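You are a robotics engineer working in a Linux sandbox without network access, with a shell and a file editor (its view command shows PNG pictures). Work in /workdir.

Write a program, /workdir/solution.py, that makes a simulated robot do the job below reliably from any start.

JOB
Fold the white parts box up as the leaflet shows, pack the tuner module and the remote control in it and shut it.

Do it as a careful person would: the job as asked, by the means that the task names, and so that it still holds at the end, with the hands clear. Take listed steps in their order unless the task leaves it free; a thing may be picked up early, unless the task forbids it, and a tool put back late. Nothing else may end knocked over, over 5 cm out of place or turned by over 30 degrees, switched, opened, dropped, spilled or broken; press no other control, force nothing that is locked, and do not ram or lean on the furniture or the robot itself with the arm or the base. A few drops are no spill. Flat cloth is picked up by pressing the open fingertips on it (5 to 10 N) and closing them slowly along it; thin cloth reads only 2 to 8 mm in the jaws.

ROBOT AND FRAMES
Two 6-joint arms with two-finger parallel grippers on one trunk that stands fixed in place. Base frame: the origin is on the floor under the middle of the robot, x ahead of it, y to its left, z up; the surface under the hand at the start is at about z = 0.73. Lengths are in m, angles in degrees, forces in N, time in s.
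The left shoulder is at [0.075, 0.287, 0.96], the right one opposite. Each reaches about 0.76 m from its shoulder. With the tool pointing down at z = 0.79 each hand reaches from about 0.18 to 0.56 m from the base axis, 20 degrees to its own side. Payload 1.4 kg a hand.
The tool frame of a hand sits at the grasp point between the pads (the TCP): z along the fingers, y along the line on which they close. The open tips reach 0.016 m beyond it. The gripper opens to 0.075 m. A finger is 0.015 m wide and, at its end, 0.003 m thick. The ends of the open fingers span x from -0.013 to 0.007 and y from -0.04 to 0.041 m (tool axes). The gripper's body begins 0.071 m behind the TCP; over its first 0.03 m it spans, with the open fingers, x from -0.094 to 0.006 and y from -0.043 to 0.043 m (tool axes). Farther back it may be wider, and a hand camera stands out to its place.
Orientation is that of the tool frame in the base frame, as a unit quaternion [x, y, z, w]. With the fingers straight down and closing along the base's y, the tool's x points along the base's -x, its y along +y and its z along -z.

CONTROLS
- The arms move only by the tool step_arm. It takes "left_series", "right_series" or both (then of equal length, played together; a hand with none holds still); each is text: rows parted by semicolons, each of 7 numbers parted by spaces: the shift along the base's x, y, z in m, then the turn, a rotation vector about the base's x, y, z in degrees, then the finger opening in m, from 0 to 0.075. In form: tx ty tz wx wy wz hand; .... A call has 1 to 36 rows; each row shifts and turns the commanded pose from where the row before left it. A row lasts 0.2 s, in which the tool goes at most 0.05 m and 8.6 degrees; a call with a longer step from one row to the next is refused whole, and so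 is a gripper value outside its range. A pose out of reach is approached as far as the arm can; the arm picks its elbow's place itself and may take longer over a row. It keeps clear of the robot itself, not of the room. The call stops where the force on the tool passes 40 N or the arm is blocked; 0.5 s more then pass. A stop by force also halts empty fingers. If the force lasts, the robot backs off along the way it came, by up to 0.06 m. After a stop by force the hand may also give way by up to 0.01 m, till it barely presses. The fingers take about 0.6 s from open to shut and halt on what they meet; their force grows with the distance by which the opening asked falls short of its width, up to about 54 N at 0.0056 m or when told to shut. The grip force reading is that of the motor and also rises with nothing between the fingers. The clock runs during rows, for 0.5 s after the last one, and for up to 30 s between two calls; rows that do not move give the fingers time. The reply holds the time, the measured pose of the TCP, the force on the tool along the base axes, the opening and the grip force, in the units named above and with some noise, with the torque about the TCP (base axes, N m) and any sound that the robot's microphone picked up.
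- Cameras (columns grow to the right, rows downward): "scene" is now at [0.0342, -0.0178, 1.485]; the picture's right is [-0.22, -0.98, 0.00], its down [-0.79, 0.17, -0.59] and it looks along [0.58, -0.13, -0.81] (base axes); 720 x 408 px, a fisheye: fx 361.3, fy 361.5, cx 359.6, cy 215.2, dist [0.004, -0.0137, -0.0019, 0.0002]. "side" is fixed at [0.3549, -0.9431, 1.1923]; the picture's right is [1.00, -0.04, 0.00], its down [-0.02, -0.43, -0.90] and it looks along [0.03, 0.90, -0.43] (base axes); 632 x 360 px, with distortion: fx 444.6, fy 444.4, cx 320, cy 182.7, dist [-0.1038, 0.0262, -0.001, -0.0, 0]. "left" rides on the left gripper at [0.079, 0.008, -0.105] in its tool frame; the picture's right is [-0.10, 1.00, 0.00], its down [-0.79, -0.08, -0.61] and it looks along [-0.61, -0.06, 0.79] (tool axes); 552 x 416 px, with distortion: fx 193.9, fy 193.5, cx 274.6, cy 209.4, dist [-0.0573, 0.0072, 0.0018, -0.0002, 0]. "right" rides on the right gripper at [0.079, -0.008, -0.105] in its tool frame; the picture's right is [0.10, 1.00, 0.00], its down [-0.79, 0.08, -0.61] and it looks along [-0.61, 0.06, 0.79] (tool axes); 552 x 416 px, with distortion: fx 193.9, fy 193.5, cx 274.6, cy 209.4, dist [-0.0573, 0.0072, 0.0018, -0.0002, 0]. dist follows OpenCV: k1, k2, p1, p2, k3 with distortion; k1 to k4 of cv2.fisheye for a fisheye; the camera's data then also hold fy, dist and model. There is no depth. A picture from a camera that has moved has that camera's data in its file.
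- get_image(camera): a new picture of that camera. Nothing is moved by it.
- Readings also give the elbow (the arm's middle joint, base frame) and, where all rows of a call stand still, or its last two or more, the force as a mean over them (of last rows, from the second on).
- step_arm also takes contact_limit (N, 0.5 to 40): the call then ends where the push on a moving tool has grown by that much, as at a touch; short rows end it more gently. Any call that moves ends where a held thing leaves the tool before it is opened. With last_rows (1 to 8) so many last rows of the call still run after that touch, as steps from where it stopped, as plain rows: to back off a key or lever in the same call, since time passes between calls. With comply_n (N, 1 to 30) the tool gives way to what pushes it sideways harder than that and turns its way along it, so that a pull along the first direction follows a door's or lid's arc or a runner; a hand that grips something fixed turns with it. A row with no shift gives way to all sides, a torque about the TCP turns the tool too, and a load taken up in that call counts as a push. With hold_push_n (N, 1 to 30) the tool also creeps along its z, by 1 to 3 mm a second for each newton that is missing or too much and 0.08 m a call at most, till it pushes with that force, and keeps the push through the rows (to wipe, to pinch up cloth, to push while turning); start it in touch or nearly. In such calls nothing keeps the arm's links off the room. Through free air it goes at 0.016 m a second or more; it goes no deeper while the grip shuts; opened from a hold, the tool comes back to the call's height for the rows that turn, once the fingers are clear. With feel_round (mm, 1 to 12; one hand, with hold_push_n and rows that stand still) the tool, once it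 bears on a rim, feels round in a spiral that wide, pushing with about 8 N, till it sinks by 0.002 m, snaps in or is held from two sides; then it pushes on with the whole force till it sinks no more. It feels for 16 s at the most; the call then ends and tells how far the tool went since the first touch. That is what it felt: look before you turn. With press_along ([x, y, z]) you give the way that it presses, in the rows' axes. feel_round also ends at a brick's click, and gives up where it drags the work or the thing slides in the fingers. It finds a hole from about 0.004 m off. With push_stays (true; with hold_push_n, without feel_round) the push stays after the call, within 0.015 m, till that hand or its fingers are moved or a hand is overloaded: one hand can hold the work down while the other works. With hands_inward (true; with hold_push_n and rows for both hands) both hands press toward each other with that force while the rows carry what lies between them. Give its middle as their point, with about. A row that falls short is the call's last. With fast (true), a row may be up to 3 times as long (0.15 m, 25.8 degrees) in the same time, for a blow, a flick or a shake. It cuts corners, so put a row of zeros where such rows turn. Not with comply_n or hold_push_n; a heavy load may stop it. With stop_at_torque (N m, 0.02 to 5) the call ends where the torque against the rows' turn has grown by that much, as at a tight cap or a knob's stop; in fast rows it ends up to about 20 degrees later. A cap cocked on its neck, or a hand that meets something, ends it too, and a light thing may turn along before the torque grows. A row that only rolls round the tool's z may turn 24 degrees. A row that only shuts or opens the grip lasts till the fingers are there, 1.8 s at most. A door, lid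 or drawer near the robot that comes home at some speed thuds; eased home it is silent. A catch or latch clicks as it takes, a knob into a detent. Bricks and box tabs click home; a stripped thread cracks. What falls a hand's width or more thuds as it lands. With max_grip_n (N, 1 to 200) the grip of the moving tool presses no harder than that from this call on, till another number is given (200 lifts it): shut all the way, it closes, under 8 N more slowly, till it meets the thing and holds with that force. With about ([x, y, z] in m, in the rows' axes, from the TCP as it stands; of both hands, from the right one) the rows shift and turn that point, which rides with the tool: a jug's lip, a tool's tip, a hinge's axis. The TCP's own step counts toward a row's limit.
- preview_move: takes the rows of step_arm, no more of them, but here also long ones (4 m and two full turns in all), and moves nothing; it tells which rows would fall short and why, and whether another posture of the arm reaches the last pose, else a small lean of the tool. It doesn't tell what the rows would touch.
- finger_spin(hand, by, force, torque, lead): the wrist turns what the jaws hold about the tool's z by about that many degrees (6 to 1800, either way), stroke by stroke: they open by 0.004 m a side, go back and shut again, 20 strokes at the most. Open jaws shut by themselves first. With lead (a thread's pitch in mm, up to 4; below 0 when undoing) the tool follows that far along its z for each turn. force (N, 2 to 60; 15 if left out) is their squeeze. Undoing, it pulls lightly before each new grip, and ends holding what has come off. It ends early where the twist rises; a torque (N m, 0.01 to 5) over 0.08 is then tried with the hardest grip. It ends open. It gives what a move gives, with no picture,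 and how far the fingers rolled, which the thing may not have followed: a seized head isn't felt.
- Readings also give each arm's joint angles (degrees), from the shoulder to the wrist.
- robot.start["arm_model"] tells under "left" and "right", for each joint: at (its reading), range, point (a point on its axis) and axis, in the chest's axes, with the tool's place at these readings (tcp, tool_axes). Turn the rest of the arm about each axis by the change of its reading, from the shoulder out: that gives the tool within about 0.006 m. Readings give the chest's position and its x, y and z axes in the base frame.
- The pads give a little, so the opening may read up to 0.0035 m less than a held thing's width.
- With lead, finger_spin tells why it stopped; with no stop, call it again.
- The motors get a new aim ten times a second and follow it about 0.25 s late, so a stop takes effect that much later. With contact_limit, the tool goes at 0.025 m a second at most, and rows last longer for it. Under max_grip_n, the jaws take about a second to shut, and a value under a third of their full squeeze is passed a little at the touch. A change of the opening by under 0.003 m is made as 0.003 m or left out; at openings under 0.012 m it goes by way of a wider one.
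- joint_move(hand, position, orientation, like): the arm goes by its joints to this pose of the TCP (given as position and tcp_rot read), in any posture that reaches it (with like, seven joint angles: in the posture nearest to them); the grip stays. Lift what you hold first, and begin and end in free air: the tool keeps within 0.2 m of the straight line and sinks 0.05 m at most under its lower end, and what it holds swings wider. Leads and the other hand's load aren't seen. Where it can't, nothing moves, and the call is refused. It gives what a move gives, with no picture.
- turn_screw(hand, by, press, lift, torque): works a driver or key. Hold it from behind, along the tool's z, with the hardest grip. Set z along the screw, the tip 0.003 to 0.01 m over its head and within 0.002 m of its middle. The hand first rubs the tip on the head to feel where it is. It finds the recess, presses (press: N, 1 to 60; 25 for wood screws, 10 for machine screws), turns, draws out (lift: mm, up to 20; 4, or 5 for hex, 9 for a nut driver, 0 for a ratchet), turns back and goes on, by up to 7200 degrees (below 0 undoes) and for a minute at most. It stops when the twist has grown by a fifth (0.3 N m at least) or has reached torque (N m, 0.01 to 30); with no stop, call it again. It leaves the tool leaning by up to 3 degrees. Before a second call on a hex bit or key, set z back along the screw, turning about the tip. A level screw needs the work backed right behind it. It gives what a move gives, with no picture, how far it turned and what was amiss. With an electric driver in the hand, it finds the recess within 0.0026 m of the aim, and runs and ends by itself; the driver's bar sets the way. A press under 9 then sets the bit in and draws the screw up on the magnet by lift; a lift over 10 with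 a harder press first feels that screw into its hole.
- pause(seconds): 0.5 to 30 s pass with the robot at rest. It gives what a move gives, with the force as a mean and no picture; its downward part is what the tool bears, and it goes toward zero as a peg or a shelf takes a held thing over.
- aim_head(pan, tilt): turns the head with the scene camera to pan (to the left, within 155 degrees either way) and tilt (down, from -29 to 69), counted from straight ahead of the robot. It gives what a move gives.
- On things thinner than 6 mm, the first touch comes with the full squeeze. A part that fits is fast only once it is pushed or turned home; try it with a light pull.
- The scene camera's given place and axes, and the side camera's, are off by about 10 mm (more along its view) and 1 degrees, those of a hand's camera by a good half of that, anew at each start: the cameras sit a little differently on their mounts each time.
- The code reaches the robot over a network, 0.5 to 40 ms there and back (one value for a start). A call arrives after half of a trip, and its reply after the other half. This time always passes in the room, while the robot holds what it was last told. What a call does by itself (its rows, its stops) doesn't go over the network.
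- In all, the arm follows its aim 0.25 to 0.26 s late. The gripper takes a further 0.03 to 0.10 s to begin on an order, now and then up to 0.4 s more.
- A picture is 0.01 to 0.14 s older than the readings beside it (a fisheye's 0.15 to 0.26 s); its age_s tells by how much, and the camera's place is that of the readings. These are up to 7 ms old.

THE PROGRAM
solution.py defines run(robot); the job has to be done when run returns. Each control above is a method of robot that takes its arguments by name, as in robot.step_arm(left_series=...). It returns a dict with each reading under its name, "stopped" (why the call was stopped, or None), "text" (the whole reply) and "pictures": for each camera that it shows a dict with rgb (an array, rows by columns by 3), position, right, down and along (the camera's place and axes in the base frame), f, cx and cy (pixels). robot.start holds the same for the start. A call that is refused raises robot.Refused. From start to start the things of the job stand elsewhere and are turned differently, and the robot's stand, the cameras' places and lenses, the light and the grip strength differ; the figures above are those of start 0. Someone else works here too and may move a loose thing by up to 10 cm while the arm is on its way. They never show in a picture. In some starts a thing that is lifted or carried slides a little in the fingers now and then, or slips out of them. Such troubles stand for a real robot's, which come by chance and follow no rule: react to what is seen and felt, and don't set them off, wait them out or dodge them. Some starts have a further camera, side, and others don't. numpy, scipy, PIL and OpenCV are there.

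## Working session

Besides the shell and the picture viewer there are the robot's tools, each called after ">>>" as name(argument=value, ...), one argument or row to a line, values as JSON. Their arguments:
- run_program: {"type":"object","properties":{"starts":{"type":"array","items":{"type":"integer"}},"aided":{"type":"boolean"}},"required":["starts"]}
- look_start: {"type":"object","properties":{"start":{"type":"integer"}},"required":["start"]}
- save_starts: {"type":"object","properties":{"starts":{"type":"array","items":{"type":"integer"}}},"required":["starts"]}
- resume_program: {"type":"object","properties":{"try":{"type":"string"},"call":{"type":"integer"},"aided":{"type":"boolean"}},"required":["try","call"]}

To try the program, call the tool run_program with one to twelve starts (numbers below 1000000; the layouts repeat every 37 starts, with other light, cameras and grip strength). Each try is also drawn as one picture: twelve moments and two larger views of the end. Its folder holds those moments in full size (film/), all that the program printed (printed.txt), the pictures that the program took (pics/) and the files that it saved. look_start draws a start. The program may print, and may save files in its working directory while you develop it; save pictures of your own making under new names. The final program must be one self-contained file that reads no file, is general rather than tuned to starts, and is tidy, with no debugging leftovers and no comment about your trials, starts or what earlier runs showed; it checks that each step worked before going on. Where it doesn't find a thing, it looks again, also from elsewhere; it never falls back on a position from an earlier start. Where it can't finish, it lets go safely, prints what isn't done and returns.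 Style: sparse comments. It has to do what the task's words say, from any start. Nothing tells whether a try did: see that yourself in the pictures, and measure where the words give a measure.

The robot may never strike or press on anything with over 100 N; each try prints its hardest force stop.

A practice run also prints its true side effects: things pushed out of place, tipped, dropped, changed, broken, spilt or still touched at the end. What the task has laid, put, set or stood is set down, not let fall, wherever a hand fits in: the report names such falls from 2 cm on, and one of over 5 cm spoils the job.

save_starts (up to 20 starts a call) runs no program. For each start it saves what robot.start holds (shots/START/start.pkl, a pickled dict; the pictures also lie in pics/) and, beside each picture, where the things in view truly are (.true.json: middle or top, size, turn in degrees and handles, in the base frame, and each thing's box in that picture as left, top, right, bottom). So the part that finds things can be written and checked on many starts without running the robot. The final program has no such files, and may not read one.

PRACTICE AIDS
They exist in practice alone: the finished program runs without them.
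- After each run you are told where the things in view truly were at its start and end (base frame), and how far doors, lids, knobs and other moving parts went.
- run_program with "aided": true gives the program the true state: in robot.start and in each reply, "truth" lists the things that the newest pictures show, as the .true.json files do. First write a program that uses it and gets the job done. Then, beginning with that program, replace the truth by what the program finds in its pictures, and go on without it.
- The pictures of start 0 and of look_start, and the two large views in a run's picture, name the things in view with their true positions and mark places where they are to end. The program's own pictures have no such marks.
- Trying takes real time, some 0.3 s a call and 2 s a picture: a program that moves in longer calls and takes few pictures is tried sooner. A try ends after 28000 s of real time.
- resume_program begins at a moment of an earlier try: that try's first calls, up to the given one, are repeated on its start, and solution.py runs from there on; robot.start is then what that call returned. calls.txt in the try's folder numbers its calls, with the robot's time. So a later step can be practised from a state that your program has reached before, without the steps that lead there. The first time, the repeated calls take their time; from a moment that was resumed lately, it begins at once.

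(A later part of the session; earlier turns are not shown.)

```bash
    return Way(spot - R[:, 2] * off, R, TIP, opening)


def place_of(box):
    return vec(*box.origin[:2], box.yaw)


def toward(box, goal, share):
    return Shape(*(place_of(box) + share * np.subtract(goal, place_of(box))), box.angles)


def standing_sides(box):
    return [wall for wall in ('right side', 'left side') if box.angles[wall] > 45]


def shift(rig, goal):
    """Slides the box toward a place by one of its side walls."""
    box, options = rig.box, []
    for wall, share in itertools.product(standing_sides(box), (1, 0.6, 0.3)):
        middle, last = toward(box, goal, share / 2), toward(box, goal, share)
        cards = [shape.standing([wall]) for shape in (box, last)]
        for hand, *key in itertools.product(HANDS, [wall], (0, -25, 25), (1, -1), (0, -20, 20, 35), [share]):
            ways = [gripping(box, key, 34, off) for off in (0, 55)]
            option = Option(rig, hand, key, ways, cards[0], 2.5 * (1 - share) + abs(key[1]) / 100 + abs(key[3]) / 100)
            if option.margin > 0:
                option.limit(Option(rig, hand, key, [gripping(last, key, 34, off) for off in (0, 55)], cards[1]).margin,
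                             Option(rig, hand, key, [gripping(middle, key, 3)], []).margin, 0.6)
            options.append(option)
    margin, option = best(options)
    hand, key, share = option.hand, option.key, option.key[4]
    note(rig, None, 'SHIFT', fmt(place_of(box)), '->', fmt(goal), hand, key, round(margin, 2))  #D
    if margin < 0:
        raise Trouble('the box cannot be taken by a wall')
    rig.park(other(hand))
    rig.approach(hand, gripping(box, key, 34, 55))
    box = rig.box
    rig.go(hand, gripping(box, key, 34, 35), gripping(box, key, 34))
    change = share * (goal - place_of(box))
    count = int(max(norm(change[:2]) / 12, abs(change[2]) / 3)) + 3
    last, rows = toward(box, goal, share), [gripping(toward(box, goal, t), key, 0.0) for t in np.linspace(0, share, count)]
    rig.belief.x[SLOTS['box']] = place_of(last)
    rig.belief.doubt(SLOTS['box'], (5, 5, 3))
    rig.play({hand: rows[:1] * 5 + rows + rows[-1:]}, max_grip_n=25)
    note(rig, hand, 'shifted')  #D
    free = gripping(last, key, 30)
    rig.play({hand: [free] * 3 + line(free, gripping(last, key, 30, 65), 4)}, max_grip_n=200)
    rig.look(hand)


def drag(rig, goal):
    """Draws the flat blank toward a place under a fingertip, which slips by about a third."""
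    box = rig.box
    move = vec(*goal[:2], TABLE) - box.origin
    way = move / norm(move)
    move = way * min(norm(move), 60)
    spot = (*(box.axes.T @ -move)[:2] / 2, CARD)
    options = [option for hand in HANDS for option in holders(rig, box, hand, [spot], [], 10)]
    for option in options:
        option.limit(Option(rig, option.hand, (), [holding(box, option.key, 10).moved(move * 1.5)], []).margin)
    margin, option = best(options)
    hand = option.hand
    note(rig, None, 'DRAG', fmt(place_of(box)), '->', fmt(goal), hand, option.key[1:], round(margin, 2))  #D
    if margin < 0:
        raise Trouble('the box is out of reach')
    rig.park(other(hand))
    hold(rig, option, 10)
    pull = rig.arms[hand].way.but(force=way * 4 - Z * 10)
    rig.belief.x[SLOTS['box']] += move
    rig.belief.doubt(SLOTS['box'], (15, 15, 3))
    rig.play({hand: line(rig.arms[hand].way, pull, 4) + line(pull, pull.moved(move * 1.5), 16)})
    release(rig, hand)
    rig.look(hand)


def places(rig, box):
    """Where the box can be slid to, those first that suit the arms best. Its own place counts for more."""
    side, edge, here = -1 if cos(box.yaw) > 0 else 1, rig.table.edge, tuple(place_of(box))

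    def cost(place):
        x, y, yaw = place
        off = norm(((x - 398) / 35, (y * side + 5) / 60, wrap(yaw - 90 - side * 89) / 9))
        return off + max(edge + 100 - x, 0) / 45 - 0.8 * (place == here)

    def room(shape):
        return rig.table.room(shape.cloud()[::3]).min()

    yaws = [box.yaw + wrap(90 + side * (89 + turn) - box.yaw) for turn in range(-21, 15, 7)] if standing_sides(box) else [box.yaw]
    now = room(box)
    for place in sorted([here, *itertools.product(range(353, 500, 15), np.arange(-205, 220, 25) * side, yaws)], key=cost):
        if place == here or place[0] > edge + 55 and room(toward(box, place, 1)) > 22 and all(
                room(toward(box, place, share)) > min(now - 3, 10) for share in (0.15, 0.4, 0.7)):
            yield place


def choose_place(rig, steps):
    """A place where all these steps are within easy reach, or else the first of them."""
    box = rig.box
    here, free = tuple(place_of(box)), list(itertools.islice(places(rig, box), 120))

    @functools.cache
    def ease(place, k):
        shape = Shape(*place, box.angles).folded({name: angle for step in steps[:k] for name, angle in step.usual.items()})
        return steps[k].plan(rig, shape)[0] / steps[k].need * (2.5 if place == here else 1)

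    for count, bar, tries in ((len(steps), 1, 40), (2, 1, 60), (1, 1, 120), (1, 0.2, 120)):
        order = list(range(len(steps)))[:count]
        for place in free[:tries] + [here]:
            failed = next((k for k in order if ease(place, k) < bar), None)
            if failed is None:
                return None if place == here else place
            order.sort(key=lambda k: k != failed)
    raise Trouble(f'there is no place where the hands can {steps[0].name}')


def arrange(rig, steps, eager):
    """The options for the first of these steps, once the box stands where they can be done."""
    for _ in range(4):
        margin, *options = steps[0].plan(rig, rig.box)
        goal = choose_place(rig, steps) if eager or margin < 0.3 * steps[0].need else None
        if goal is None:
            break
        for _ in range(3):
            off = goal - place_of(rig.box)
            if norm(off[:2]) > 8 or abs(off[2]) > 2.5 or not _:
                (shift if standing_sides(rig.box) else drag)(rig, goal)
        eager = False
    margin, *options = steps[0].plan(rig, rig.box) if goal else (margin, *options)
    if margin < 0:
        raise Trouble(f'the hands do not reach to {steps[0].name}')
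    note(rig, None, '==', steps[0].name, *[(o.hand, *(fmt(np.ravel(k)) if not isinstance(k, str) else k for k in o.key)) for o in options], '%.2f' % margin, 'at', fmt(place_of(rig.box)))  #D
    return options
E
cat > src/k_job.py <<'E'


# ---------------------------------------------------------------- the job

class Step:
    """Its planner and its moves, the angles that it usually leaves, and the least sum of these that will do."""

    def __init__(self, name, planner, moves, subject=(), usual=None, least=0, need=0.35):
        self.name, self.planner, self.moves, self.subject = name, planner, moves, subject
        self.usual, self.least, self.need = usual or {}, least, need

    def plan(self, rig, box):
        return self.planner(rig, box, *self.subject)

    def done(self, rig):
        if not self.usual:
            return self.subject[0].packed
        return sum(rig.box.angles[name] for name in self.usual) >= self.least


def stages(first, things):
    """The leaflet's steps, in groups that can be done with the box at one place."""
    def raising_steps(name, usual, least):
        return [Step(f'bend up the {name}', plan_fold, fold, [name], {name: 62}, 50),
                Step(f'crease the {name}', plan_press, press_over, [name], {name: usual}, least)]
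    second = other(first)
    ears = [Step(f'fold in the {side} {end} ear', plan_ear, fold_ear, [f'{side} {end} ear'], {f'{side} {end} ear': 90}, EARS[end][0] - 2)
            for side in (first, second) for end in ('front', 'back')]
    return [raising_steps(first + ' side', 87, 80),
            [*raising_steps(second + ' side', 87, 80), *ears,
             Step('bend the top of the front wall', plan_fold, fold, ['top'], {'top': 8, 'inner': 8}, 8),
             Step('roll the front wall over the ears', plan_roll, roll_front, (), {'front': 90, 'top': 82, 'inner': 98}, 255)],
            [*raising_steps(first + ' wing', 100, 88), *raising_steps(second + ' wing', 100, 88),
             Step('bend up the flap', plan_fold, fold, ['flap'], {'flap': 45}, 38)],
            [Step('lift the lid', plan_lift, lift_lid, (), {'back': 16, 'lid': 15}, 20, 0.3),
             Step('raise the back wall', plan_raise, raise_back, (), {'back': 46}, 34, 0.12)],
            [*(Step(f'pack the {thing.name}', plan_put, pack, [thing]) for thing in things),
             Step('shut the lid', plan_lid, shut_lid, (), {'back': 88, 'lid': 92}, 174)]]


def find_box(rig, efforts):
    for pan in (0, 15, -15):
        rig.stand_back(pan)
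        shot = rig.shot('scene')
        if rig.glance(shot, efforts, least=0.5):
            return shot
    raise Trouble('the box was not found')


def survey(rig, things):
    shot = find_box(rig, ANYWHERE)
    rig.park()
    for hand in HANDS:
        rig.glance(rig.shot(hand), least=0.55)
    rig.table = Table(rig.belief.camera(*shot[:3]), rig.box, shot[3])
    rig.belief.table = rig.table.edge, rig.table.foot
    note(rig, None, 'table', rig.belief.table)  #D
    for thing in things:
        if not sight(rig, thing, shot, vec(450, 0, TABLE), 680):
            locate(rig, thing)
        rig.table.single_out(thing)


def let_go(rig):
    """Sets down what is carried, takes the load off both hands and draws them clear, the holding one last."""
    if rig.carrying:
        (hand, way), rig.carrying = rig.carrying, None
        if rig.arms[hand].width > 12:
            rig.travel({hand: way.moved(Z * 30)})
            set_down(rig, hand, way, OPEN)
    for hand in sorted(HANDS, key=lambda hand: -rig.arms[hand].way.force[2]):
        arm = rig.arms[hand]
        here = arm.here().at(TIP).but(opening=min(arm.width + 20, OPEN) if arm.width > 1.5 else 0.0)
        for away in (-here.R[:, 2] * 80, Z * 80, Z * 30) if here.p[2] < rig.box.cloud()[:, 2].max() + 70 else ():
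            try:
                rig.play({hand: [here] * 3 + through(here, here.moved(Z * 5), here.moved(Z * 5 + away))}, max_grip_n=200)
                break
            except Trouble:
                here = arm.here().at(TIP)
        rig.rest(hand)
    for hand in HANDS:
        rig.park(hand)


def recover(rig, step):
    """Lets go, and sees afresh how things stand."""
    let_go(rig)
    for name in step.usual:
        rig.belief.expect(name, rig.box.angles[name], 25)
    find_box(rig, FAR)
    for name in step.usual:
        rig.belief.expect(name, rig.box.angles[name], 7)
    if not step.usual:
        locate(rig, *step.subject)


def perform(rig, steps, eager):
    step, rig.failed = steps[0], set()
    for _ in range(5):
        if step.done(rig):
            return
        options = []
        try:
            options = arrange(rig, steps, eager)
            step.moves(rig, *step.subject, *options)
        except Trouble as trouble:
            print(f'Trying again to {step.name}: {trouble}.')
            recover(rig, step)
        rig.failed |= {(option.hand, option.key) for option in options[:1]}
    if not step.done(rig):
        raise Trouble(f'it failed to {step.name}')


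def run(robot):
    rig, left = Rig(robot), ['the whole job']
    rig = begin(robot)  #D
    things = [Thing('tuner module', 70, False, -19), Thing('remote control', 120, True, 32)]
    try:
        survey(rig, things)
        first = max(HANDS, key=lambda side: plan_fold(rig, rig.box, side + ' side')[1].worth)
        rig.first, rig.things = first, things  #D
        groups = stages(first, things)
        left = [step.name for group in groups for step in group]
        for group in groups:
            for k in range(len(group)):
                perform(rig, group[k:], k == 0 and group is not groups[0])
                left.pop(0)
        rig.park()
        print('The box is folded, packed and shut.')
    except Trouble as trouble:
        print(f'Stopped, as {trouble}. Not done: {", ".join(left)}.')
        try:
            let_go(rig)
        except Trouble as trouble:
            print(f'The hands may not be clear: {trouble}.')
    note(rig, None, 'END', {short(n): v for n, v in D.angles.items()}, 'real %.0f cpu %.0f' % (time.time() - D.t0, time.process_time()))  #D
E
python - <<'E'
p='/workdir/src/z_debug.py'; s=open(p).read()
a=s.index('def glance('); b=s.index('Rig.call, Rig.attempt')
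s=s[:a]+'''def glance(rig, shot, *a, **kw):
    name = shot[0]; found = _glance(rig, shot, *a, **kw)
    if D.pose is None: return found
    d = rig.belief.x[18:21] - D.pose; d[2] = wrap(d[2]); A = rig.box.angles
    bad = {short(n): '%.0f/%.0f' % (A[n], v) for n, v in D.angles.items() if abs(A[n] - v) > 5.5 and n not in ('top', 'inner')}
    if abs(A['top'] + A['inner'] - D.angles.get('top', 0) - D.angles.get('inner', 0)) > 6: bad['roll'] = '%.0f+%.0f' % (A['top'], A['inner'])
    if not found or bad or abs(d[:2]).max() > 12 or abs(d[2]) > 4 or name == 'scene':
        print('  ', D.calls, 'VISION', name, found, '%.2f' % rig.belief.share, fmt(d, 1), bad)
    return found
def note_thing(rig, th, name, found):
    T = D.things.get(th.name)
    if T and th.p is not None:
        e = (th.p - vec(*T['centre']) * 1000) @ rot(Z * (T['yaw'] + 90))
        print('  ', D.calls, 'SEEN', th.name[:6], name, found, '%.2f' % th.score, 'at', fmt(th.p[:2]), 'err', fmt(e[:2]), '%.0f' % (wrap(2 * (th.yaw - T['yaw'] - 90)) / 2), 'z %.0f tilt %.0f' % (T['centre'][2] * 1000 - 738, T['tilt']))
    else: print('  ', D.calls, 'SEEN', th.name[:6], name, found, '%.2f' % th.score)
'''+s[b:]
s=s.replace("'Thing', 'Shape')","'Thing', 'Shape', 'Table', 'TopView')")
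s=s.replace('''    os.makedirs('st', exist_ok=True)
    pickle.dump(({k: v for k, v in vars(rig).items() if k not in ('robot', 'reply')},''','''    os.makedirs('st', exist_ok=True)
    if rig.table and not os.path.exists('table.pkl'): pickle.dump(rig.table, open('table.pkl', 'wb'))
    pickle.dump(({'lying': rig.table.things if rig.table else [], **{k: v for k, v in vars(rig).items() if k not in ('robot', 'reply', 'table')}},''')
s=s.replace("vars(rig).update(a)\n","vars(rig).update(a)\n    rig.table = load('/workdir/runs/%s/table.pkl' % state[0]); rig.table.things = rig.lying; del rig.lying\n")
a=s.index('def true_thing'); s=s[:a]+'''def carry_on(robot, state, name, stop=None):
    rig = begin(robot, state); going = False
    try:
        for g, group in enumerate(stages(rig.first, rig.things)):
            for k, st in enumerate(group):
                going |= name in st.name
                if going:
                    perform(rig, group[k:], k == 0 and g > 0)
                    if stop and stop in st.name: return
    except Trouble as e: print('STOPPED', e); let_go(rig)
    note(rig, None, 'END', {short(n): v for n, v in D.angles.items()})
def offline(run, call):
    rig = Rig.__new__(Rig); a, d = load('/workdir/runs/%s/st/%d.pkl' % (run, call)); vars(rig).update(a)
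    rig.table = load('/workdir/runs/%s/table.pkl' % run); rig.table.things = rig.lying
    for k, v in d.items(): setattr(D, k, v)
    return rig
'''
s=s.replace("    print(*out)\n","    print(' '.join(map(str, out)).replace('np.float64', '').replace(\"'\", ''))\n")
open(p,'w').write(s)
E
echo "" > exp/full.py; python tools/build.py exp/full.py; python -m pyflakes dev/lib.py 2>/dev/null | head
cat > /tmp/p.py <<'E'
import sys; sys.path.insert(0,'/workdir/dev')
from lib import *
import glob,time
from multiprocessing import Pool
def one(d):
    P=load(sorted(glob.glob(d+'/p_*scene.pkl'))[0]); cam=P['cam']; cam.develop(); B=P['belief']; t=time.time()
    rig=Rig.__new__(Rig); a,_=load(d+'/st/1.pkl'); vars(rig).update(a); rig.belief=B; rig.failed=set()
    for arm in rig.arms.values(): arm.belief=B
    B.update('scene',cam,None,P['balls'],ANYWHERE); c=B.camera('scene',cam,None)
    things=[Thing('tuner module',70,False,-19),Thing('remote control',120,True,32)]
    rig.table=Table(c,B.shape(),P['balls'])
    for th in things: th.seek(c,B.shape(),P['balls'],rig.table.edge,vec(450,0,TABLE),680); rig.table.single_out(th)
    first = max(HANDS, key=lambda side: plan_fold(rig, rig.box, side + ' side')[1].worth)
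    out=[d[14:],'e%.0f'%rig.table.edge,fmt(place_of(rig.box)),first]
    for g,group in enumerate(stages(first,things)):
        out.append('|')
        for k,st in enumerate(group):
            m=st.plan(rig,rig.box)[0]
            if (k==0 and g) or m<0.3*st.need:
                try: goal=choose_place(rig,group[k:])
                except Trouble as e: out.append('NOPLACE'); goal=None
                if goal: B.x[18:21]=goal; out.append('['+fmt(goal)+']'); m=st.plan(rig,rig.box)[0]
            out.append('%.1f'%m)
            if not st.usual:
                th=st.subject[0]; rig.table.things.remove(th); m,o=plan_pack(rig,rig.box,th); out.append('(%.1f t%d h%d)'%(m,o.key[1],o.key[6]))
                if m<0.15: m,o,gl=plan_fetch(rig,rig.box,th); out.append('F(%.1f %s %s)'%(m,o.key,gl.key))
            for n,v in st.usual.items(): B.expect(n,v,1)
    return ' '.join(out)+' %.0fs'%(time.time()-t)
if __name__=='__main__':
    with Pool(2) as p:
        for r in p.imap(one,sorted(glob.glob('runs/060_*'))): print(r,flush=True)
E
export OMP_NUM_THREADS=1; python /tmp/p.py
```

```text
37 e250 465 -6 153 right | 0.9 1.0 | [398 -5 179] 1.1 1.0 1.0 1.0 1.0 1.0 1.2 1.0 | 1.0 1.0 1.2 1.0 1.2 | 0.3 0.1 | 0.2 (0.1 t20 h76) F(0.4 (180, 20, 0, 0, 0) (150, 60, 25)) 0.9 (0.9 t20 h227) 1.0 23s
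41 e245 430 8 353 left | 1.2 1.0 | [398 5 361] 1.1 1.0 1.0 1.0 1.0 1.0 1.2 1.0 | 1.0 1.0 1.2 1.0 1.2 | 0.3 0.1 | 0.2 (0.1 t20 h227) F(0.4 (180, 20, 0, 0, 0) (240, 140, 0)) 0.9 (0.9 t20 h76) 1.0 22s
47 e205 459 46 146 right | 0.6 1.0 | [383 20 179] 1.0 1.0 1.0 1.0 1.0 1.0 1.2 1.0 | 0.7 0.9 1.2 1.0 1.2 | 0.4 0.1 | 0.2 (0.0 t20 h76) F(0.4 (180, -10, 0, 0, 0) (300, 100, 0)) 0.9 (0.6 t35 h227) 1.0 23s
49 e200 338 159 215 left | 1.2 1.0 | [398 145 179] 0.8 1.0 1.0 1.0 1.0 1.0 1.2 0.7 | 1.0 1.0 0.7 1.0 0.5 | [368 120 179] 0.2 0.1 | 0.2 (0.1 t20 h76) F(0.4 (180, 20, 0, 0, 0) (270, 100, 25)) 0.9 (0.7 t20 h227) 1.0 56s
50 e335 493 67 163 right | [428 -5 163] 0.5 1.0 | [398 -5 179] 1.1 1.0 1.0 1.0 1.0 1.0 1.2 1.0 | [443 -5 179] 0.5 1.0 1.1 1.0 1.2 | 0.3 0.1 | 0.2 (0.1 t20 h76) F(0.4 (180, 20, 0, 0, 0) (180, 140, 25)) 0.9 (-9.0 t20 h76) F(0.4 (180, 20, 0, 0, 8) (150, 140, -25)) 1.0 25s
55 e350 504 61 193 right | [443 70 193] 0.7 1.0 | [428 45 179] 0.7 0.8 1.0 1.0 1.0 1.0 1.2 1.0 | [458 70 179] 0.5 1.0 0.5 1.0 1.1 | [413 -5 179] 0.3 0.2 | 0.2 (-9.0 t20 h76) F(0.4 (180, 45, 20, 15.0, 0) (210, 140, 0)) 0.9 (0.6 t35 h227) 1.0 25s
60 e190 322 -4 342 right | 1.2 1.0 | [398 5 361] 1.0 1.0 1.0 1.0 1.0 1.0 1.2 1.0 | 1.2 1.0 1.0 1.0 1.2 | 0.3 0.1 | 0.2 (-3.5 t20 h76) F(0.4 (180, -10, -20, 0, 8) (0, 140, 25)) 0.9 (0.9 t20 h76) 1.0 24s
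63 e255 423 31 170 right | 1.1 1.0 | [398 -5 179] 1.1 1.0 1.0 1.0 1.0 1.0 1.2 1.0 | 1.0 1.0 1.2 1.0 1.2 | 0.3 0.1 | 0.2 (0.1 t20 h76) F(0.4 (180, 20, 0, 0, 0) (240, 100, 0)) 0.9 (-9.0 t20 h76) F(0.4 (180, 35, 35, 0, 0) (180, 140, 25)) 1.0 24s
64 e190 376 -76 3 right | 1.2 1.0 | 0.5 0.9 1.0 1.0 1.0 1.0 1.2 0.8 | 1.2 1.0 0.5 0.9 1.2 | [398 -20 1] 0.4 0.1 | 0.2 (0.1 t20 h227) F(0.4 (0, 20, 0, 0, 0) (0, 100, -25)) 0.9 (0.9 t20 h76) 1.0 27s
68 e205 365 188 356 right | 1.2 1.0 | [413 105 361] 0.7 1.0 1.0 1.0 1.0 1.0 1.1 1.0 | [398 5 361] 1.2 1.0 1.0 1.0 1.2 | 0.3 0.1 | 0.2 (0.1 t20 h227) F(0.4 (180, 20, 0, 0, 0) (270, 140, -25)) 0.9 (0.1 t20 h76) F(0.4 (180, 20, -20, 0, 0) (330, 25, 25)) 1.0 23s
71 e185 304 12 334 right | 1.2 1.0 | [398 5 361] 1.0 1.0 0.8 1.0 1.0 1.0 1.2 1.0 | 1.2 1.0 1.0 1.0 1.2 | 0.3 0.1 | 0.2 (-4.4 t20 h76) F(0.4 (180, -10, -35, 0, 8) (330, 140, 25)) 0.9 (0.9 t20 h76) 1.0 24s
73 e195 324 27 26 right | 1.2 1.0 | [398 5 1] 1.0 1.0 1.0 1.0 1.0 1.0 1.2 1.0 | 1.2 1.0 1.0 1.0 1.2 | 0.3 0.1 | 0.2 (0.1 t20 h227) F(0.4 (180, 20, 0, 0, 0) (270, 140, -25)) 0.9 (0.9 t20 h76) 1.0 24s
```

```bash
cd /workdir && ls && wc -l src/* && cat src/a_arm.py src/b_box.py
```

```text
dev
exp
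pics
runs
shots
solution.py
src
start0
tools
view
   160 src/a_arm.py
   120 src/b_box.py
   306 src/c_see.py
   106 src/cb_table.py
   238 src/d_rig.py
   100 src/e_plan.py
   188 src/f_fold.py
   179 src/g_walls.py
   160 src/h_pack.py
   200 src/i_lid.py
   143 src/j_place.py
   136 src/k_job.py
   131 src/z_debug.py
  2167 total
"""Folds the parts box, packs the tuner module and the remote control in it and shuts it.

Lengths are in mm, angles in degrees, forces in N. The box frame has its origin under the middle
of the base, X toward the right side, Y toward the lid and Z up.
"""
import copy
import functools
import itertools
import re

import cv2
import numpy as np
from numpy.linalg import norm
from scipy.ndimage import map_coordinates
from scipy.optimize import least_squares
from scipy.spatial.distance import cdist
from scipy.spatial.transform import Rotation

HANDS = ('left', 'right')
TABLE = 730.0
X, Y, Z = np.eye(3)
ZERO = np.zeros(3)


class Trouble(Exception):
    pass


def vec(*v):
    return np.array(v, float)


def sin(a):
    return np.sin(np.radians(a))


def cos(a):
    return np.cos(np.radians(a))


def rot(v):
    return cv2.Rodrigues(np.radians(v))[0]


def rotvec(R):
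    return Rotation.from_matrix(R).as_rotvec(degrees=True)


def azimuth(v):
    return np.degrees(np.arctan2(v[1], v[0]))


def wrap(a):
    return (a + 180) % 360 - 180


def dot(a, b):
    return (a * b).sum(-1)


def other(hand):
    return HANDS[hand == 'left']


# ---------------------------------------------------------------- arms

LOW = vec(-148, -88, 2, -88, 2, -118)
HIGH = vec(173, 118, 175, 88, 178, 118)
STIFFNESS = np.radians(vec(80, 80, 80, 10, 10, 10)) * 1000
FRICTION = vec(0.27, 0.78, 0.5, 0.33, 0.43, 0.42)
DOWN = np.diag([-1.0, 1, -1])
OPEN = 75.0
TIP = vec(0, 0, 15)


def chain(hand, q):
    """Points on the six joint axes, the axes, and the pose of the tool."""
    s = 1 if hand == 'right' else -1
    root = vec(60, -s * 300, 960)
    R = rot(Z * s * q[0])
    pitch = R[:, 1]
    points = [root, root + R @ (20, 0, 0)]
    for turn, link in zip(q[1:4], ((0, 0, 264), (-60, 0, 245), (0, 0, 74))):
        R = R @ rot(Y * turn)
        points.append(points[-1] + R @ link)
    sway = R[:, 0] * s
    R = R @ rot(X * s * (q[4] - 90)) @ rot(Z * s * q[5])
    axes = [Z * s, pitch, pitch, pitch, sway, R[:, 2] * s]
    return np.array(points + points[-1:]), np.array(axes), points[-1] + R @ (44, 0, 166), R


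def forward(hand, q):
    return chain(hand, q)[2:]


def inverse(hand, p, R):
    s = 1 if hand == 'right' else -1
    cross = p - R @ (44, 0, 166) - (60, -s * 300, 960)
    yaw = azimuth(cross)
    L = rot(-Z * yaw) @ R
    pitch = azimuth((L[2, 2], L[0, 2])) % 360
    out, up = np.hypot(*cross[:2]) - 20 - 74 * sin(pitch), cross[2] - 74 * cos(pitch)
    fore = np.hypot(245, 60)
    c = (out ** 2 + up ** 2 - 264 ** 2 - fore ** 2) / (2 * 264 * fore)
    if abs(c) > 1:
        return None
    bend = np.degrees(np.arccos(c))
    shoulder = azimuth((up, out)) - azimuth((264 + fore * c, fore * sin(bend)))
    elbow = bend + azimuth((245, 60))
    sway = np.degrees(np.arcsin(np.clip(-L[1, 2], -1, 1)))
    return vec(s * yaw, shoulder, elbow, pitch - shoulder - elbow, 90 + s * sway, s * azimuth((L[1, 1], L[1, 0])))


def jacobian(hand, q, tip=ZERO):
    points, axes, p, R = chain(hand, q)
    return np.c_[np.cross(axes, p + R @ tip - points), axes].T


def hand_shape():
    """Balls that cover a gripper: place, radius, and which finger they ride on. The camera comes last."""
    balls = []
    for z, r, xs in ((11, 4, (2, -2)), (3, 5, (1, -7)), (-8, 7, (0, -10, -17)), (-22, 9, (-2, -16, -29)),
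                     (-40, 11, (-4, -24, -44)), (-58, 13, (-7, -30, -55, -78))):
        balls += [(x, s * r * 0.8, z, r, s) for x in xs for s in (1, -1)]
    balls += [(x, y, -76, 14, 0) for x in (-8, -44, -80) for y in (-32, 0, 32)]
    balls += [(-44, 0, z, 35, 0) for z in (-105, -135, -165)] + [(-86, 0, -98, 17, 0)]
    balls += [(x, 0, -122, 10, 0) for x in (5, 25, 45, 65)] + [(88, 0, -119, 24, 0)]
    return np.array(balls, float)


HAND = hand_shape()
BARE = len(HAND) - 5


def hand_balls(p, R, opening):
    return np.c_[p + (HAND[:, :3] + np.outer(HAND[:, 4], Y * opening / 2)) @ R.T, HAND[:, 3]]


def arm_balls(hand, q, opening):
    """The hand, then five balls on the upper arm, then the forearm and the wrist."""
    (_, shoulder, elbow, wrist, cross, _), axes, p, R = chain(hand, q)
    u = np.linspace(0, 1, 7)[:, None]
    root = elbow + rot(axes[1] * (q[1] + q[2])) @ (np.cross(axes[1], Z) * -60 + Z * 30)
    motor = cross - np.outer((40, 68), axes[4] * axes[0][2])
    links = np.r_[shoulder + (elbow - shoulder) * u[2:], root + (wrist - root) * u, motor]
    return np.r_[hand_balls(p, R, opening), np.c_[links, [42] * 5 + [52, 54, 54, 48, 40, 38, 48, 35, 40]]]


def gap(a, b):
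    return (cdist(a[:, :3], b[:, :3]) - a[:, 3:] - b[:, 3]).min()


def chest_gap(balls):
    ahead, off = balls[:, 0] - 180, np.maximum(820 - balls[:, 2], balls[:, 2] - 890)
    return (np.hypot(np.maximum(ahead, 0), np.maximum(off, 0)) - balls[:, 3]).min()


def attitude(camera, toward=0, tilt=0):
    """Fingers down, the camera's side toward one azimuth and the hand's top tilted toward another."""
    return rot(rot(Z * toward) @ Y * tilt) @ rot(Z * (camera + 180)) @ DOWN


# ---------------------------------------------------------------- the box

CARD = 3.0


def cut_blank():
    """For each panel: its parent, a point on its crease, the crease's axis and its outline when flat."""
    panels = {}

    def add(name, parent, pivot, axis, corners):
        c = np.array(corners, float)
        if np.sum(c[:, 0] * np.roll(c[:, 1], -1) - c[:, 1] * np.roll(c[:, 0], -1)) < 0:
            c = c[::-1]
        panels[name] = (parent, vec(*pivot, CARD / 2), axis, c)

    def both(half):
        return half + [(-x, y) for x, y in half[::-1]]

    add('base', None, (0, 0), X, both([(96.5, -71.5), (96.5, 71.5)]))
    add('front', 'base', (0, -71.5), -X, both([(96.5, -129.6), (96.5, -71.5)]))
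    add('top', 'front', (0, -129.6), -X, both([(94, -136.4), (94, -129.6)]))
    add('inner', 'top', (0, -136.4), -X,
        both([(37, -193), (37, -195.7), (68, -195.7), (68, -193), (91.1, -193), (94, -136.4)]))
    add('back', 'base', (0, 71.5), X, both([(96.5, 71.5), (96.5, 129.7)]))
    add('lid', 'back', (0, 129.7), X, both([(92, 129.7), (92, 262.6)]))
    add('flap', 'lid', (0, 262.6), X, both([(87.6, 262.6), (75.6, 312.2)]))
    ear = np.array([(99.2, 68.3), (152.8, 68.3), (152.8, 108), (142.6, 128.4), (99.2, 128.4)])
    wing = np.array([(92, 134.3), (106, 140.1), (116.4, 148.8), (130, 167.2), (142.1, 190.9), (142.1, 236.4),
                     (92, 256.4)])
    side = np.array([(96.5, -68.3), (154.7, -68.3), (154.7, 68.3), (96.5, 68.3)])
    for s, tag in ((1, 'right '), (-1, 'left ')):
        add(tag + 'side', 'base', (s * 96.5, 0), -Y * s, side * (s, 1))
        add(tag + 'front ear', tag + 'side', (s * 126, -68.3), -X, ear * (s, -1))
        add(tag + 'back ear', tag + 'side', (s * 126, 68.3), X, ear * (s, 1))
        add(tag + 'wing', 'lid', (s * 92, 213), -Y * s, wing * (s, 1))
    return panels


PANELS = cut_blank()
NAMES = list(PANELS)


def family(name):
    """A panel and all that hang on it."""
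    found = [name]
    for child, (parent, *_) in PANELS.items():
        if parent in found:
            found.append(child)
    return found


def within(corners, points):
    (x0, y0), (x1, y1) = corners.T[:, :, None], np.roll(corners, -1, 0).T[:, :, None]
    x, y = points[:, 0], points[:, 1]
    return (((y0 > y) != (y1 > y)) & (x < x0 + (x1 - x0) * (y - y0) / (y1 - y0 + 1e-9))).sum(0) % 2 == 1


def sample_blank():
    rim, fill = [], []
    grid = np.array(list(itertools.product(range(-160, 161, 10), range(-200, 320, 10))), float)
    for k, (*_, corners) in enumerate(PANELS.values()):
        fill += [(*p, CARD / 2, k) for p in grid[within(corners, grid)]]
        for a, b in zip(corners, np.roll(corners, -1, 0)):
            count = round(norm(b - a) / 6)
            out = np.cross((*(b - a), 0), Z) / norm(b - a)
            rim += [(*(a + (b - a) * (i + 0.5) / count), CARD / 2, *out, k) for i in range(count)]
    rim = np.array(rim)
    cut = ~np.any([within(panel[3], rim[:, :3] + rim[:, 3:6]) for panel in PANELS.values()], 0)
    fill = np.r_[fill, rim[:, [0, 1, 2, 6]]]
    return rim[:, :3], rim[:, 3:6], rim[:, 6].astype(int), cut, fill[:, :3], fill[:, 3].astype(int)


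RIM, RIM_OUT, RIM_PANEL, RIM_CUT, FILL, FILL_PANEL = sample_blank()
HANGS = np.array([[child in family(name) for name in NAMES[1:]] for child in NAMES])


class Shape:
    """The box at some place in the base frame, with its creases at some angles."""

    def __init__(self, x, y, yaw, angles):
        self.origin, self.yaw, self.axes, self.angles = vec(x, y, TABLE), yaw, rot(Z * yaw), dict(angles)
        R, t = [self.axes], [self.origin]
        for name in NAMES[1:]:
            parent, pivot, axis, _ = PANELS[name]
            k, turn = NAMES.index(parent), rot(axis * angles.get(name, 0.0))
            R.append(R[k] @ turn)
            t.append(R[k] @ (pivot - turn @ pivot) + t[k])
        self.R, self.t = np.array(R), np.array(t)

    def folded(self, angles):
        return Shape(*self.origin[:2], self.yaw, {**self.angles, **angles})

    def point(self, x, y, z=0.0):
        return self.origin + self.axes @ (x, y, z)

    def way(self, x, y, z=0.0):
        return self.axes @ (x, y, z)

    def on(self, panel, points):
        return np.einsum('...ij,...j->...i', self.R[panel], points) + self.t[panel]

    def cloud(self, without=()):
        keep = ~np.isin(FILL_PANEL, [NAMES.index(name) for name in without])
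        return self.on(FILL_PANEL[keep], FILL[keep])

    def standing(self, without=()):
        points = self.cloud(without)
        return points[points[:, 2] > TABLE + 6]

    def hits(self, eye, rays):
        """For each panel and ray, how far the ray goes to meet it."""
        far = np.full((len(NAMES), len(rays)), np.inf)
        for k, name in enumerate(NAMES):
            e, d = (eye - self.t[k]) @ self.R[k], rays @ self.R[k]
            t = (CARD / 2 - e[2]) / (d[:, 2] + 1e-12)
            hit = (t > 0) & within(PANELS[name][3], e + d * t[:, None])
            far[k, hit] = t[hit]
        return far
```

```bash
cd /workdir && cat src/d_rig.py src/e_plan.py
```

```text
# ---------------------------------------------------------------- moving

LOOKOUT = vec(-10, -23, 100, 78, 86, -9)


class Way:
    """The pose of a point that rides on the tool, the opening, and the force and torque to exert there."""

    def __init__(self, p, R, tip=ZERO, opening=OPEN, force=ZERO, torque=ZERO):
        self.p, self.R, self.tip, self.opening, self.force, self.torque = p, R, tip, opening, force, torque

    def but(self, **changes):
        return Way(**{**vars(self), **changes})

    def moved(self, shift):
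        return self.but(p=self.p + shift)

    def at(self, tip):
        shift = self.R @ (tip - self.tip)
        return self.but(p=self.p + shift, tip=tip, torque=self.torque - np.cross(shift, self.force))


def line(a, b, count=None):
    a = a.at(b.tip)
    turn = rotvec(b.R @ a.R.T)
    count = count or int(max(norm(b.p - a.p) / 30, norm(turn) / 7, norm(b.force - a.force) / 4)) + 1
    return [b.but(p=a.p + (b.p - a.p) * t, R=rot(turn * t) @ a.R, force=a.force + (b.force - a.force) * t,
                  torque=a.torque + (b.torque - a.torque) * t) for t in np.arange(1, count + 1) / count]


def through(*ways):
    return [way for a, b in zip(ways, ways[1:]) for way in line(a, b)]


def raised(hand, q, height):
    """The posture with the wrist lifted till the hand is above this height."""
    q, pitch = q.copy(), q[1:4].sum()
    for _ in range(8):
        points, axes, p, R = chain(hand, q)
        balls = hand_balls(p, R, OPEN)
        short = np.clip(height - (balls[:, 2] - balls[:, 3]).min(), 0, 40)
        if short < 1:
            break
        moves = np.radians(np.cross(axes[1], points[3] - points[1:3]))
        q[1:3] += np.linalg.solve([moves @ np.cross(axes[1], Z), moves[:, 2]], [0, short])
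        q[2] = max(q[2], 25)
        q[3] = np.clip(pitch - q[1] - q[2], LOW[3] + 4, HIGH[3] - 4)
    return q


class Arm:
    """The joints are springs with friction, so each command lies beyond its aim by the load and the friction."""

    def __init__(self, hand, belief, reply):
        self.hand, self.belief = hand, belief
        self.read(reply)
        self.command, self.way = self.pose, Way(*self.pose)
        self.park = inverse(hand, vec(300, 340 if hand == 'left' else -340, 940), DOWN)

    def read(self, reply):
        self.pose = (vec(*reply[self.hand + '_position']) * 1000,
                     Rotation.from_quat(reply[self.hand + '_tcp_rot']).as_matrix())
        self.q, self.width = inverse(self.hand, *self.pose), reply[self.hand + '_grip_width'] * 1000

    @property
    def error(self):
        return self.belief.x[SLOTS[self.hand]]

    def here(self):
        return Way(*forward(self.hand, self.q + self.error), opening=self.way.opening).at(self.way.tip)

    def balls(self):
        return arm_balls(self.hand, self.q + self.error, self.width)

    def joints(self, way):
        q = inverse(self.hand, way.p - way.R @ way.tip, way.R)
        return None if q is None else q - self.error

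    def strain(self, q, way):
        if not (way.force.any() or way.torque.any()):
            return 0
        return jacobian(self.hand, q, way.tip).T @ np.r_[way.force, way.torque] / STIFFNESS

    def commands(self, ways):
        last, drag = self.q, np.clip((inverse(self.hand, *self.command) - self.q) / FRICTION, -1, 1)
        for way in ways:
            q = self.joints(way)
            if q is None or (q < LOW).any() or (q > HIGH).any():
                raise Trouble(f'the {self.hand} hand does not reach its aim')
            last, drag = q, np.clip(drag + (q - last) / 0.1, -1, 1)
            yield forward(self.hand, np.clip(q + FRICTION * drag + self.strain(q, way), LOW + 0.5, HIGH - 0.5))

    def route(self, goal, height):
        """Up, across by the joints, and down."""
        first, last = self.q + self.error, self.joints(goal) + self.error
        a, b = raised(self.hand, first, height), raised(self.hand, last, height)
        across = [raised(self.hand, q, height) for q in np.linspace(a, b, int(abs(b - a).max() / 3) + 2)[1:]]
        ways = [self.here().at(ZERO)]
        for k, q in enumerate([*np.linspace(first, a, 8), *across, *np.linspace(b, last, 8)]):
            way = Way(*forward(self.hand, q), opening=self.way.opening if k < 8 else goal.opening)
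            if norm(way.p - ways[-1].p) > 24 or norm(rotvec(way.R @ ways[-1].R.T)) > 4.5:
                ways.append(way)
        return ways[1:] + [goal]


class Rig:
    def __init__(self, robot):
        self.robot, self.reply, self.heard = robot, robot.start, ''
        self.table, self.carrying, self.failed = None, None, set()
        self.belief = Belief({hand: fit_mount(robot.start['pictures'][hand], hand) for hand in HANDS})
        self.arms = {hand: Arm(hand, self.belief, robot.start) for hand in HANDS}

    @property
    def box(self):
        return self.belief.shape()

    def call(self, control, **arguments):
        try:
            reply = getattr(self.robot, control)(**arguments)
        except self.robot.Refused as refusal:
            raise Trouble(f'{control} was refused: {refusal}') from None
        if 'left_position' in reply:
            self.reply = reply
            self.heard += ''.join(re.findall('heard:.*', reply['text']))
            for arm in self.arms.values():
                arm.read(reply)
        return reply

    def attempt(self, paths, **options):
        """Plays the ways of one or both hands. Returns why they were cut short, if they were, and what is left."""
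        count = max(map(len, paths.values()))
        paths = {hand: list(ways) + [ways[-1]] * (count - len(ways)) for hand, ways in paths.items()}
        poses = {hand: [self.arms[hand].command, *self.arms[hand].commands(ways)] for hand, ways in paths.items()}
        rows, aims, stop, reached = {hand: [] for hand in paths}, [], None, count - 1
        for k in range(count):
            steps = {hand: (p[k + 1][0] - p[k][0], rotvec(p[k + 1][1] @ p[k][1].T)) for hand, p in poses.items()}
            parts = int(max(max(norm(shift) / 48, norm(turn) / 8.4) for shift, turn in steps.values())) + 1
            aims += [k] * parts
            for hand, (shift, turn) in steps.items():
                row = *shift / parts / 1000, *turn / parts, np.clip(paths[hand][k].opening, 0, OPEN) / 1000
                rows[hand] += [' '.join(f'{v:.6f}' for v in row)] * parts
        for i in range(0, len(aims), 36):
            reply = self.call('step_arm', **{hand + '_series': ';'.join(rows[hand][i:i + 36]) for hand in rows}, **options)
            stop = reply['stopped'] or 'out of reach' in reply['text'] and 'out of reach'
            if stop:
                row = re.search(r'row (\d+)', stop)
                reached = aims[min(i + (int(row[1]) - 1 if row else 0), len(aims) - 1)]
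                break
        for hand in paths:
            arm = self.arms[hand]
            arm.command, arm.way = poses[hand][-1], paths[hand][-1]
            if stop:
                arm.way = arm.here().but(opening=arm.width)
        if stop == 'out of reach':
            for hand in paths:
                self.rest(hand)
        elif stop:
            for arm in self.arms.values():
                arm.command = arm.pose
        return stop, {hand: ways[reached:] for hand, ways in paths.items()}

    def play(self, paths, **options):
        """Card that springs off the pads is reported as a lost load. With nothing carried, the move goes on."""
        for _ in range(5):
            stop, paths = self.attempt(paths, **options)
            if not stop:
                return
            if 'left the tool' not in stop or self.carrying:
                break
            for hand, arm in self.arms.items():
                if arm.way.force.any():
                    self.attempt({hand: line(arm.way.but(force=ZERO), arm.way)})
        raise Trouble(f'a move was cut short: {stop}')

    def go(self, hand, *ways, **options):
        self.play({hand: through(self.arms[hand].way, *ways)}, **options)

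    def rest(self, hand):
        """Ties the command to the pose that the arm has, as rows only ever add to it."""
        arm = self.arms[hand]
        p, R = arm.pose
        self.call('joint_move', hand=hand, position=list(p / 1000), orientation=list(Rotation.from_matrix(R).as_quat()),
                  like=list(self.reply[hand + '_joint angles']))
        arm.command, arm.way = (p, R), arm.here()

    def travel(self, goals):
        """Takes hands over the box to these ways, or to their parking places where there is none."""
        height, paths = max(self.box.cloud()[:, 2].max(), TABLE + 55) + 30, {}
        for hand, goal in goals.items():
            arm = self.arms[hand]
            goal = goal or Way(*forward(hand, arm.park + arm.error))
            if abs(arm.joints(goal) - arm.q).max() > 2 or abs(goal.opening - arm.way.opening) > 1:
                paths[hand] = arm.route(goal, height)
        if paths:
            self.play(paths)

    def park(self, *hands):
        self.travel(dict.fromkeys(hands or HANDS))

    def picture(self, name):
        return Camera(self.call('get_image', camera=name)['pictures'][name])

    def blockers(self, name):
        return np.concatenate([np.delete(arm.balls(), np.s_[BARE:len(HAND)], 0) if hand == name
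                               else arm.balls() * (1, 1, 1, 1.2) for hand, arm in self.arms.items()])

    def shot(self, name):
        return name, self.picture(name), self.arms[name].q if name in HANDS else None, self.blockers(name)

    def glance(self, shot, *efforts, **options):
        found = self.belief.update(*shot, *efforts, **options)
        for arm in self.arms.values():
            if not arm.way.force.any():
                arm.way = arm.here()
        return found

    def look(self, hand):
        """Brings the belief up to date by the camera of a hand that is in free air, and in doubt by the head's too."""
        self.rest(hand)
        shot, before = self.shot(hand), self.box
        if not self.glance(shot, least=0.58):
            seen = self.glance(self.shot('scene'), FAR, least=0.5)
            if not self.glance(shot, least=0.42) and not seen:
                raise Trouble('the box is not where it was')
        if norm(self.box.origin - before.origin) > 45 or abs(self.box.yaw - before.yaw) > 15:
            raise Trouble('the box has moved')

    def approach(self, hand, way):
        self.travel({hand: way})
        self.look(hand)

    def stand_back(self, pan=0):
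        """Clears the head's view of the table."""
        self.travel({hand: Way(*forward(hand, LOOKOUT)) for hand in HANDS})
        self.call('aim_head', pan=pan, tilt=55)
        self.call('pause', seconds=0.5)


# ---------------------------------------------------------------- choosing postures

class Option:
    """One way to do a step: the room that the arm takes for it, and its least margin (1 is ample)."""

    def __init__(self, rig, hand, key, ways, card, cost=0.0, passing=()):
        self.hand, self.key = hand, tuple(key)
        self.cost = cost + 1.5 * ((hand, self.key) in rig.failed)
        self.margin, rooms = 1.2, []
        arm, upper = rig.arms[hand], np.s_[len(HAND):len(HAND) + 5]
        for way in ways:
            q = arm.joints(way)
            if q is None:
                self.margin = -9
                break
            aim = q + arm.strain(q, way)
            self.limit((np.minimum(q, aim) - LOW) / 10, (HIGH - np.maximum(q, aim)) / 10, (min(q[2], aim[2]) - 30) / 20)
            if self.margin < 0:
                self.margin -= 1
                break
            balls = arm_balls(hand, q + arm.error, way.opening)
            gripper = balls[:len(HAND)]
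            self.limit(chest_gap(np.delete(balls, upper, 0)) / 20,
                       (rig.table.room(balls[:, :3]) - balls[:, 3]) / 15,
                       (gripper[:, 2] - gripper[:, 3] - TABLE - 3)[HAND[:, 2] < -30] / 10)
            if len(card):
                self.limit((cdist(gripper[:, :3], card).min(1) - gripper[:, 3]) / 12)
            if way.force[2] < -8:
                self.limit((way.p[0] - rig.table.edge - 8) / 15)
            rooms.append(balls)
            if way.force.any():
                # The robot keeps its commanded pose clear of itself, and takes a far one for being blocked.
                rooms.append(np.delete(arm_balls(hand, aim, way.opening), np.s_[BARE:upper.stop], 0))
                (p, R), (far, turned) = forward(hand, q), forward(hand, aim)
                stretch = max(norm(far - p) / 130, norm(rotvec(turned @ R.T)) / 23.5)
                self.limit(chest_gap(rooms[-1]) / 20, ((1.7 if way in passing else 1) - stretch) / 0.2)
        self.room = np.concatenate(rooms) if self.margin > -1 else None

    def limit(self, *margins):
        self.margin = min(self.margin, *map(np.min, margins))

    @property
    def worth(self):
        return 3 * min(self.margin, 1) - self.cost


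def best(options):
    """The margin of the best option, and the option."""
    option = max(options, key=lambda option: option.worth - 9 * (option.margin < 0))
    return option.margin, option


def best_pair(workers, holders):
    """The worth and margin of the best two options that keep the arms apart, and the two."""
    workers, holders = (sorted((o for o in options if o.margin > -1), key=lambda o: -o.worth)
                        for options in (workers, holders))
    found = (-np.inf, -9, None, None)
    for a in workers:
        for b in holders:
            if min(a.worth - b.cost, b.worth - a.cost) > found[0]:
                margin = min(a.margin, b.margin, gap(a.room, b.room) / 25, 1)
                found = max(found, (3 * margin - a.cost - b.cost - 9 * (margin < 0), margin, a, b), key=lambda f: f[0])
    return found


def holding(box, key, push=0.0):
    """Shut fingers that press on a spot of the box."""
    spot, toward, tilt, camera = key
    return Way(box.point(*spot), attitude(toward + camera, toward, tilt), TIP, 0.0, -Z * push)


def holders(rig, box, hand, spots, card, push=18):
    side = 1 if hand == 'left' else -1
    keys = itertools.product(spots, side * vec(50, 90, 130), (10, 25, 40), (0, -45, 45, -90, 90))
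    return [Option(rig, hand, key, [holding(box, key, push)], card, key[2] / 100 + spots.index(key[0]) * 0.03) for key in keys]


def with_holder(rig, box, workers, spots, card):
    """The best of these options together with a hold by the other hand."""
    found = [(-np.inf, -9, None, None)]
    for hand in HANDS:
        own = [option for option in workers if option.hand == hand and option.margin > 0]
        if own:
            found.append(best_pair(own, holders(rig, box, other(hand), spots, card)))
    return max(found, key=lambda f: f[0])[1:]


def hold(rig, option, push=18):
    hand, key = option.hand, option.key
    rig.approach(hand, holding(rig.box, key).moved(Z * 75))
    way = holding(rig.box, key)
    rig.go(hand, way.moved(Z * 6), way.moved(Z * 2), way, way.but(force=-Z * push))


def release(rig, hand):
    way = rig.arms[hand].way.but(force=ZERO, torque=ZERO)
    up = -way.R[:, 2]
    rig.go(hand, way, way.moved(Z * 8), way.moved(Z * 8 + up * 70))
```

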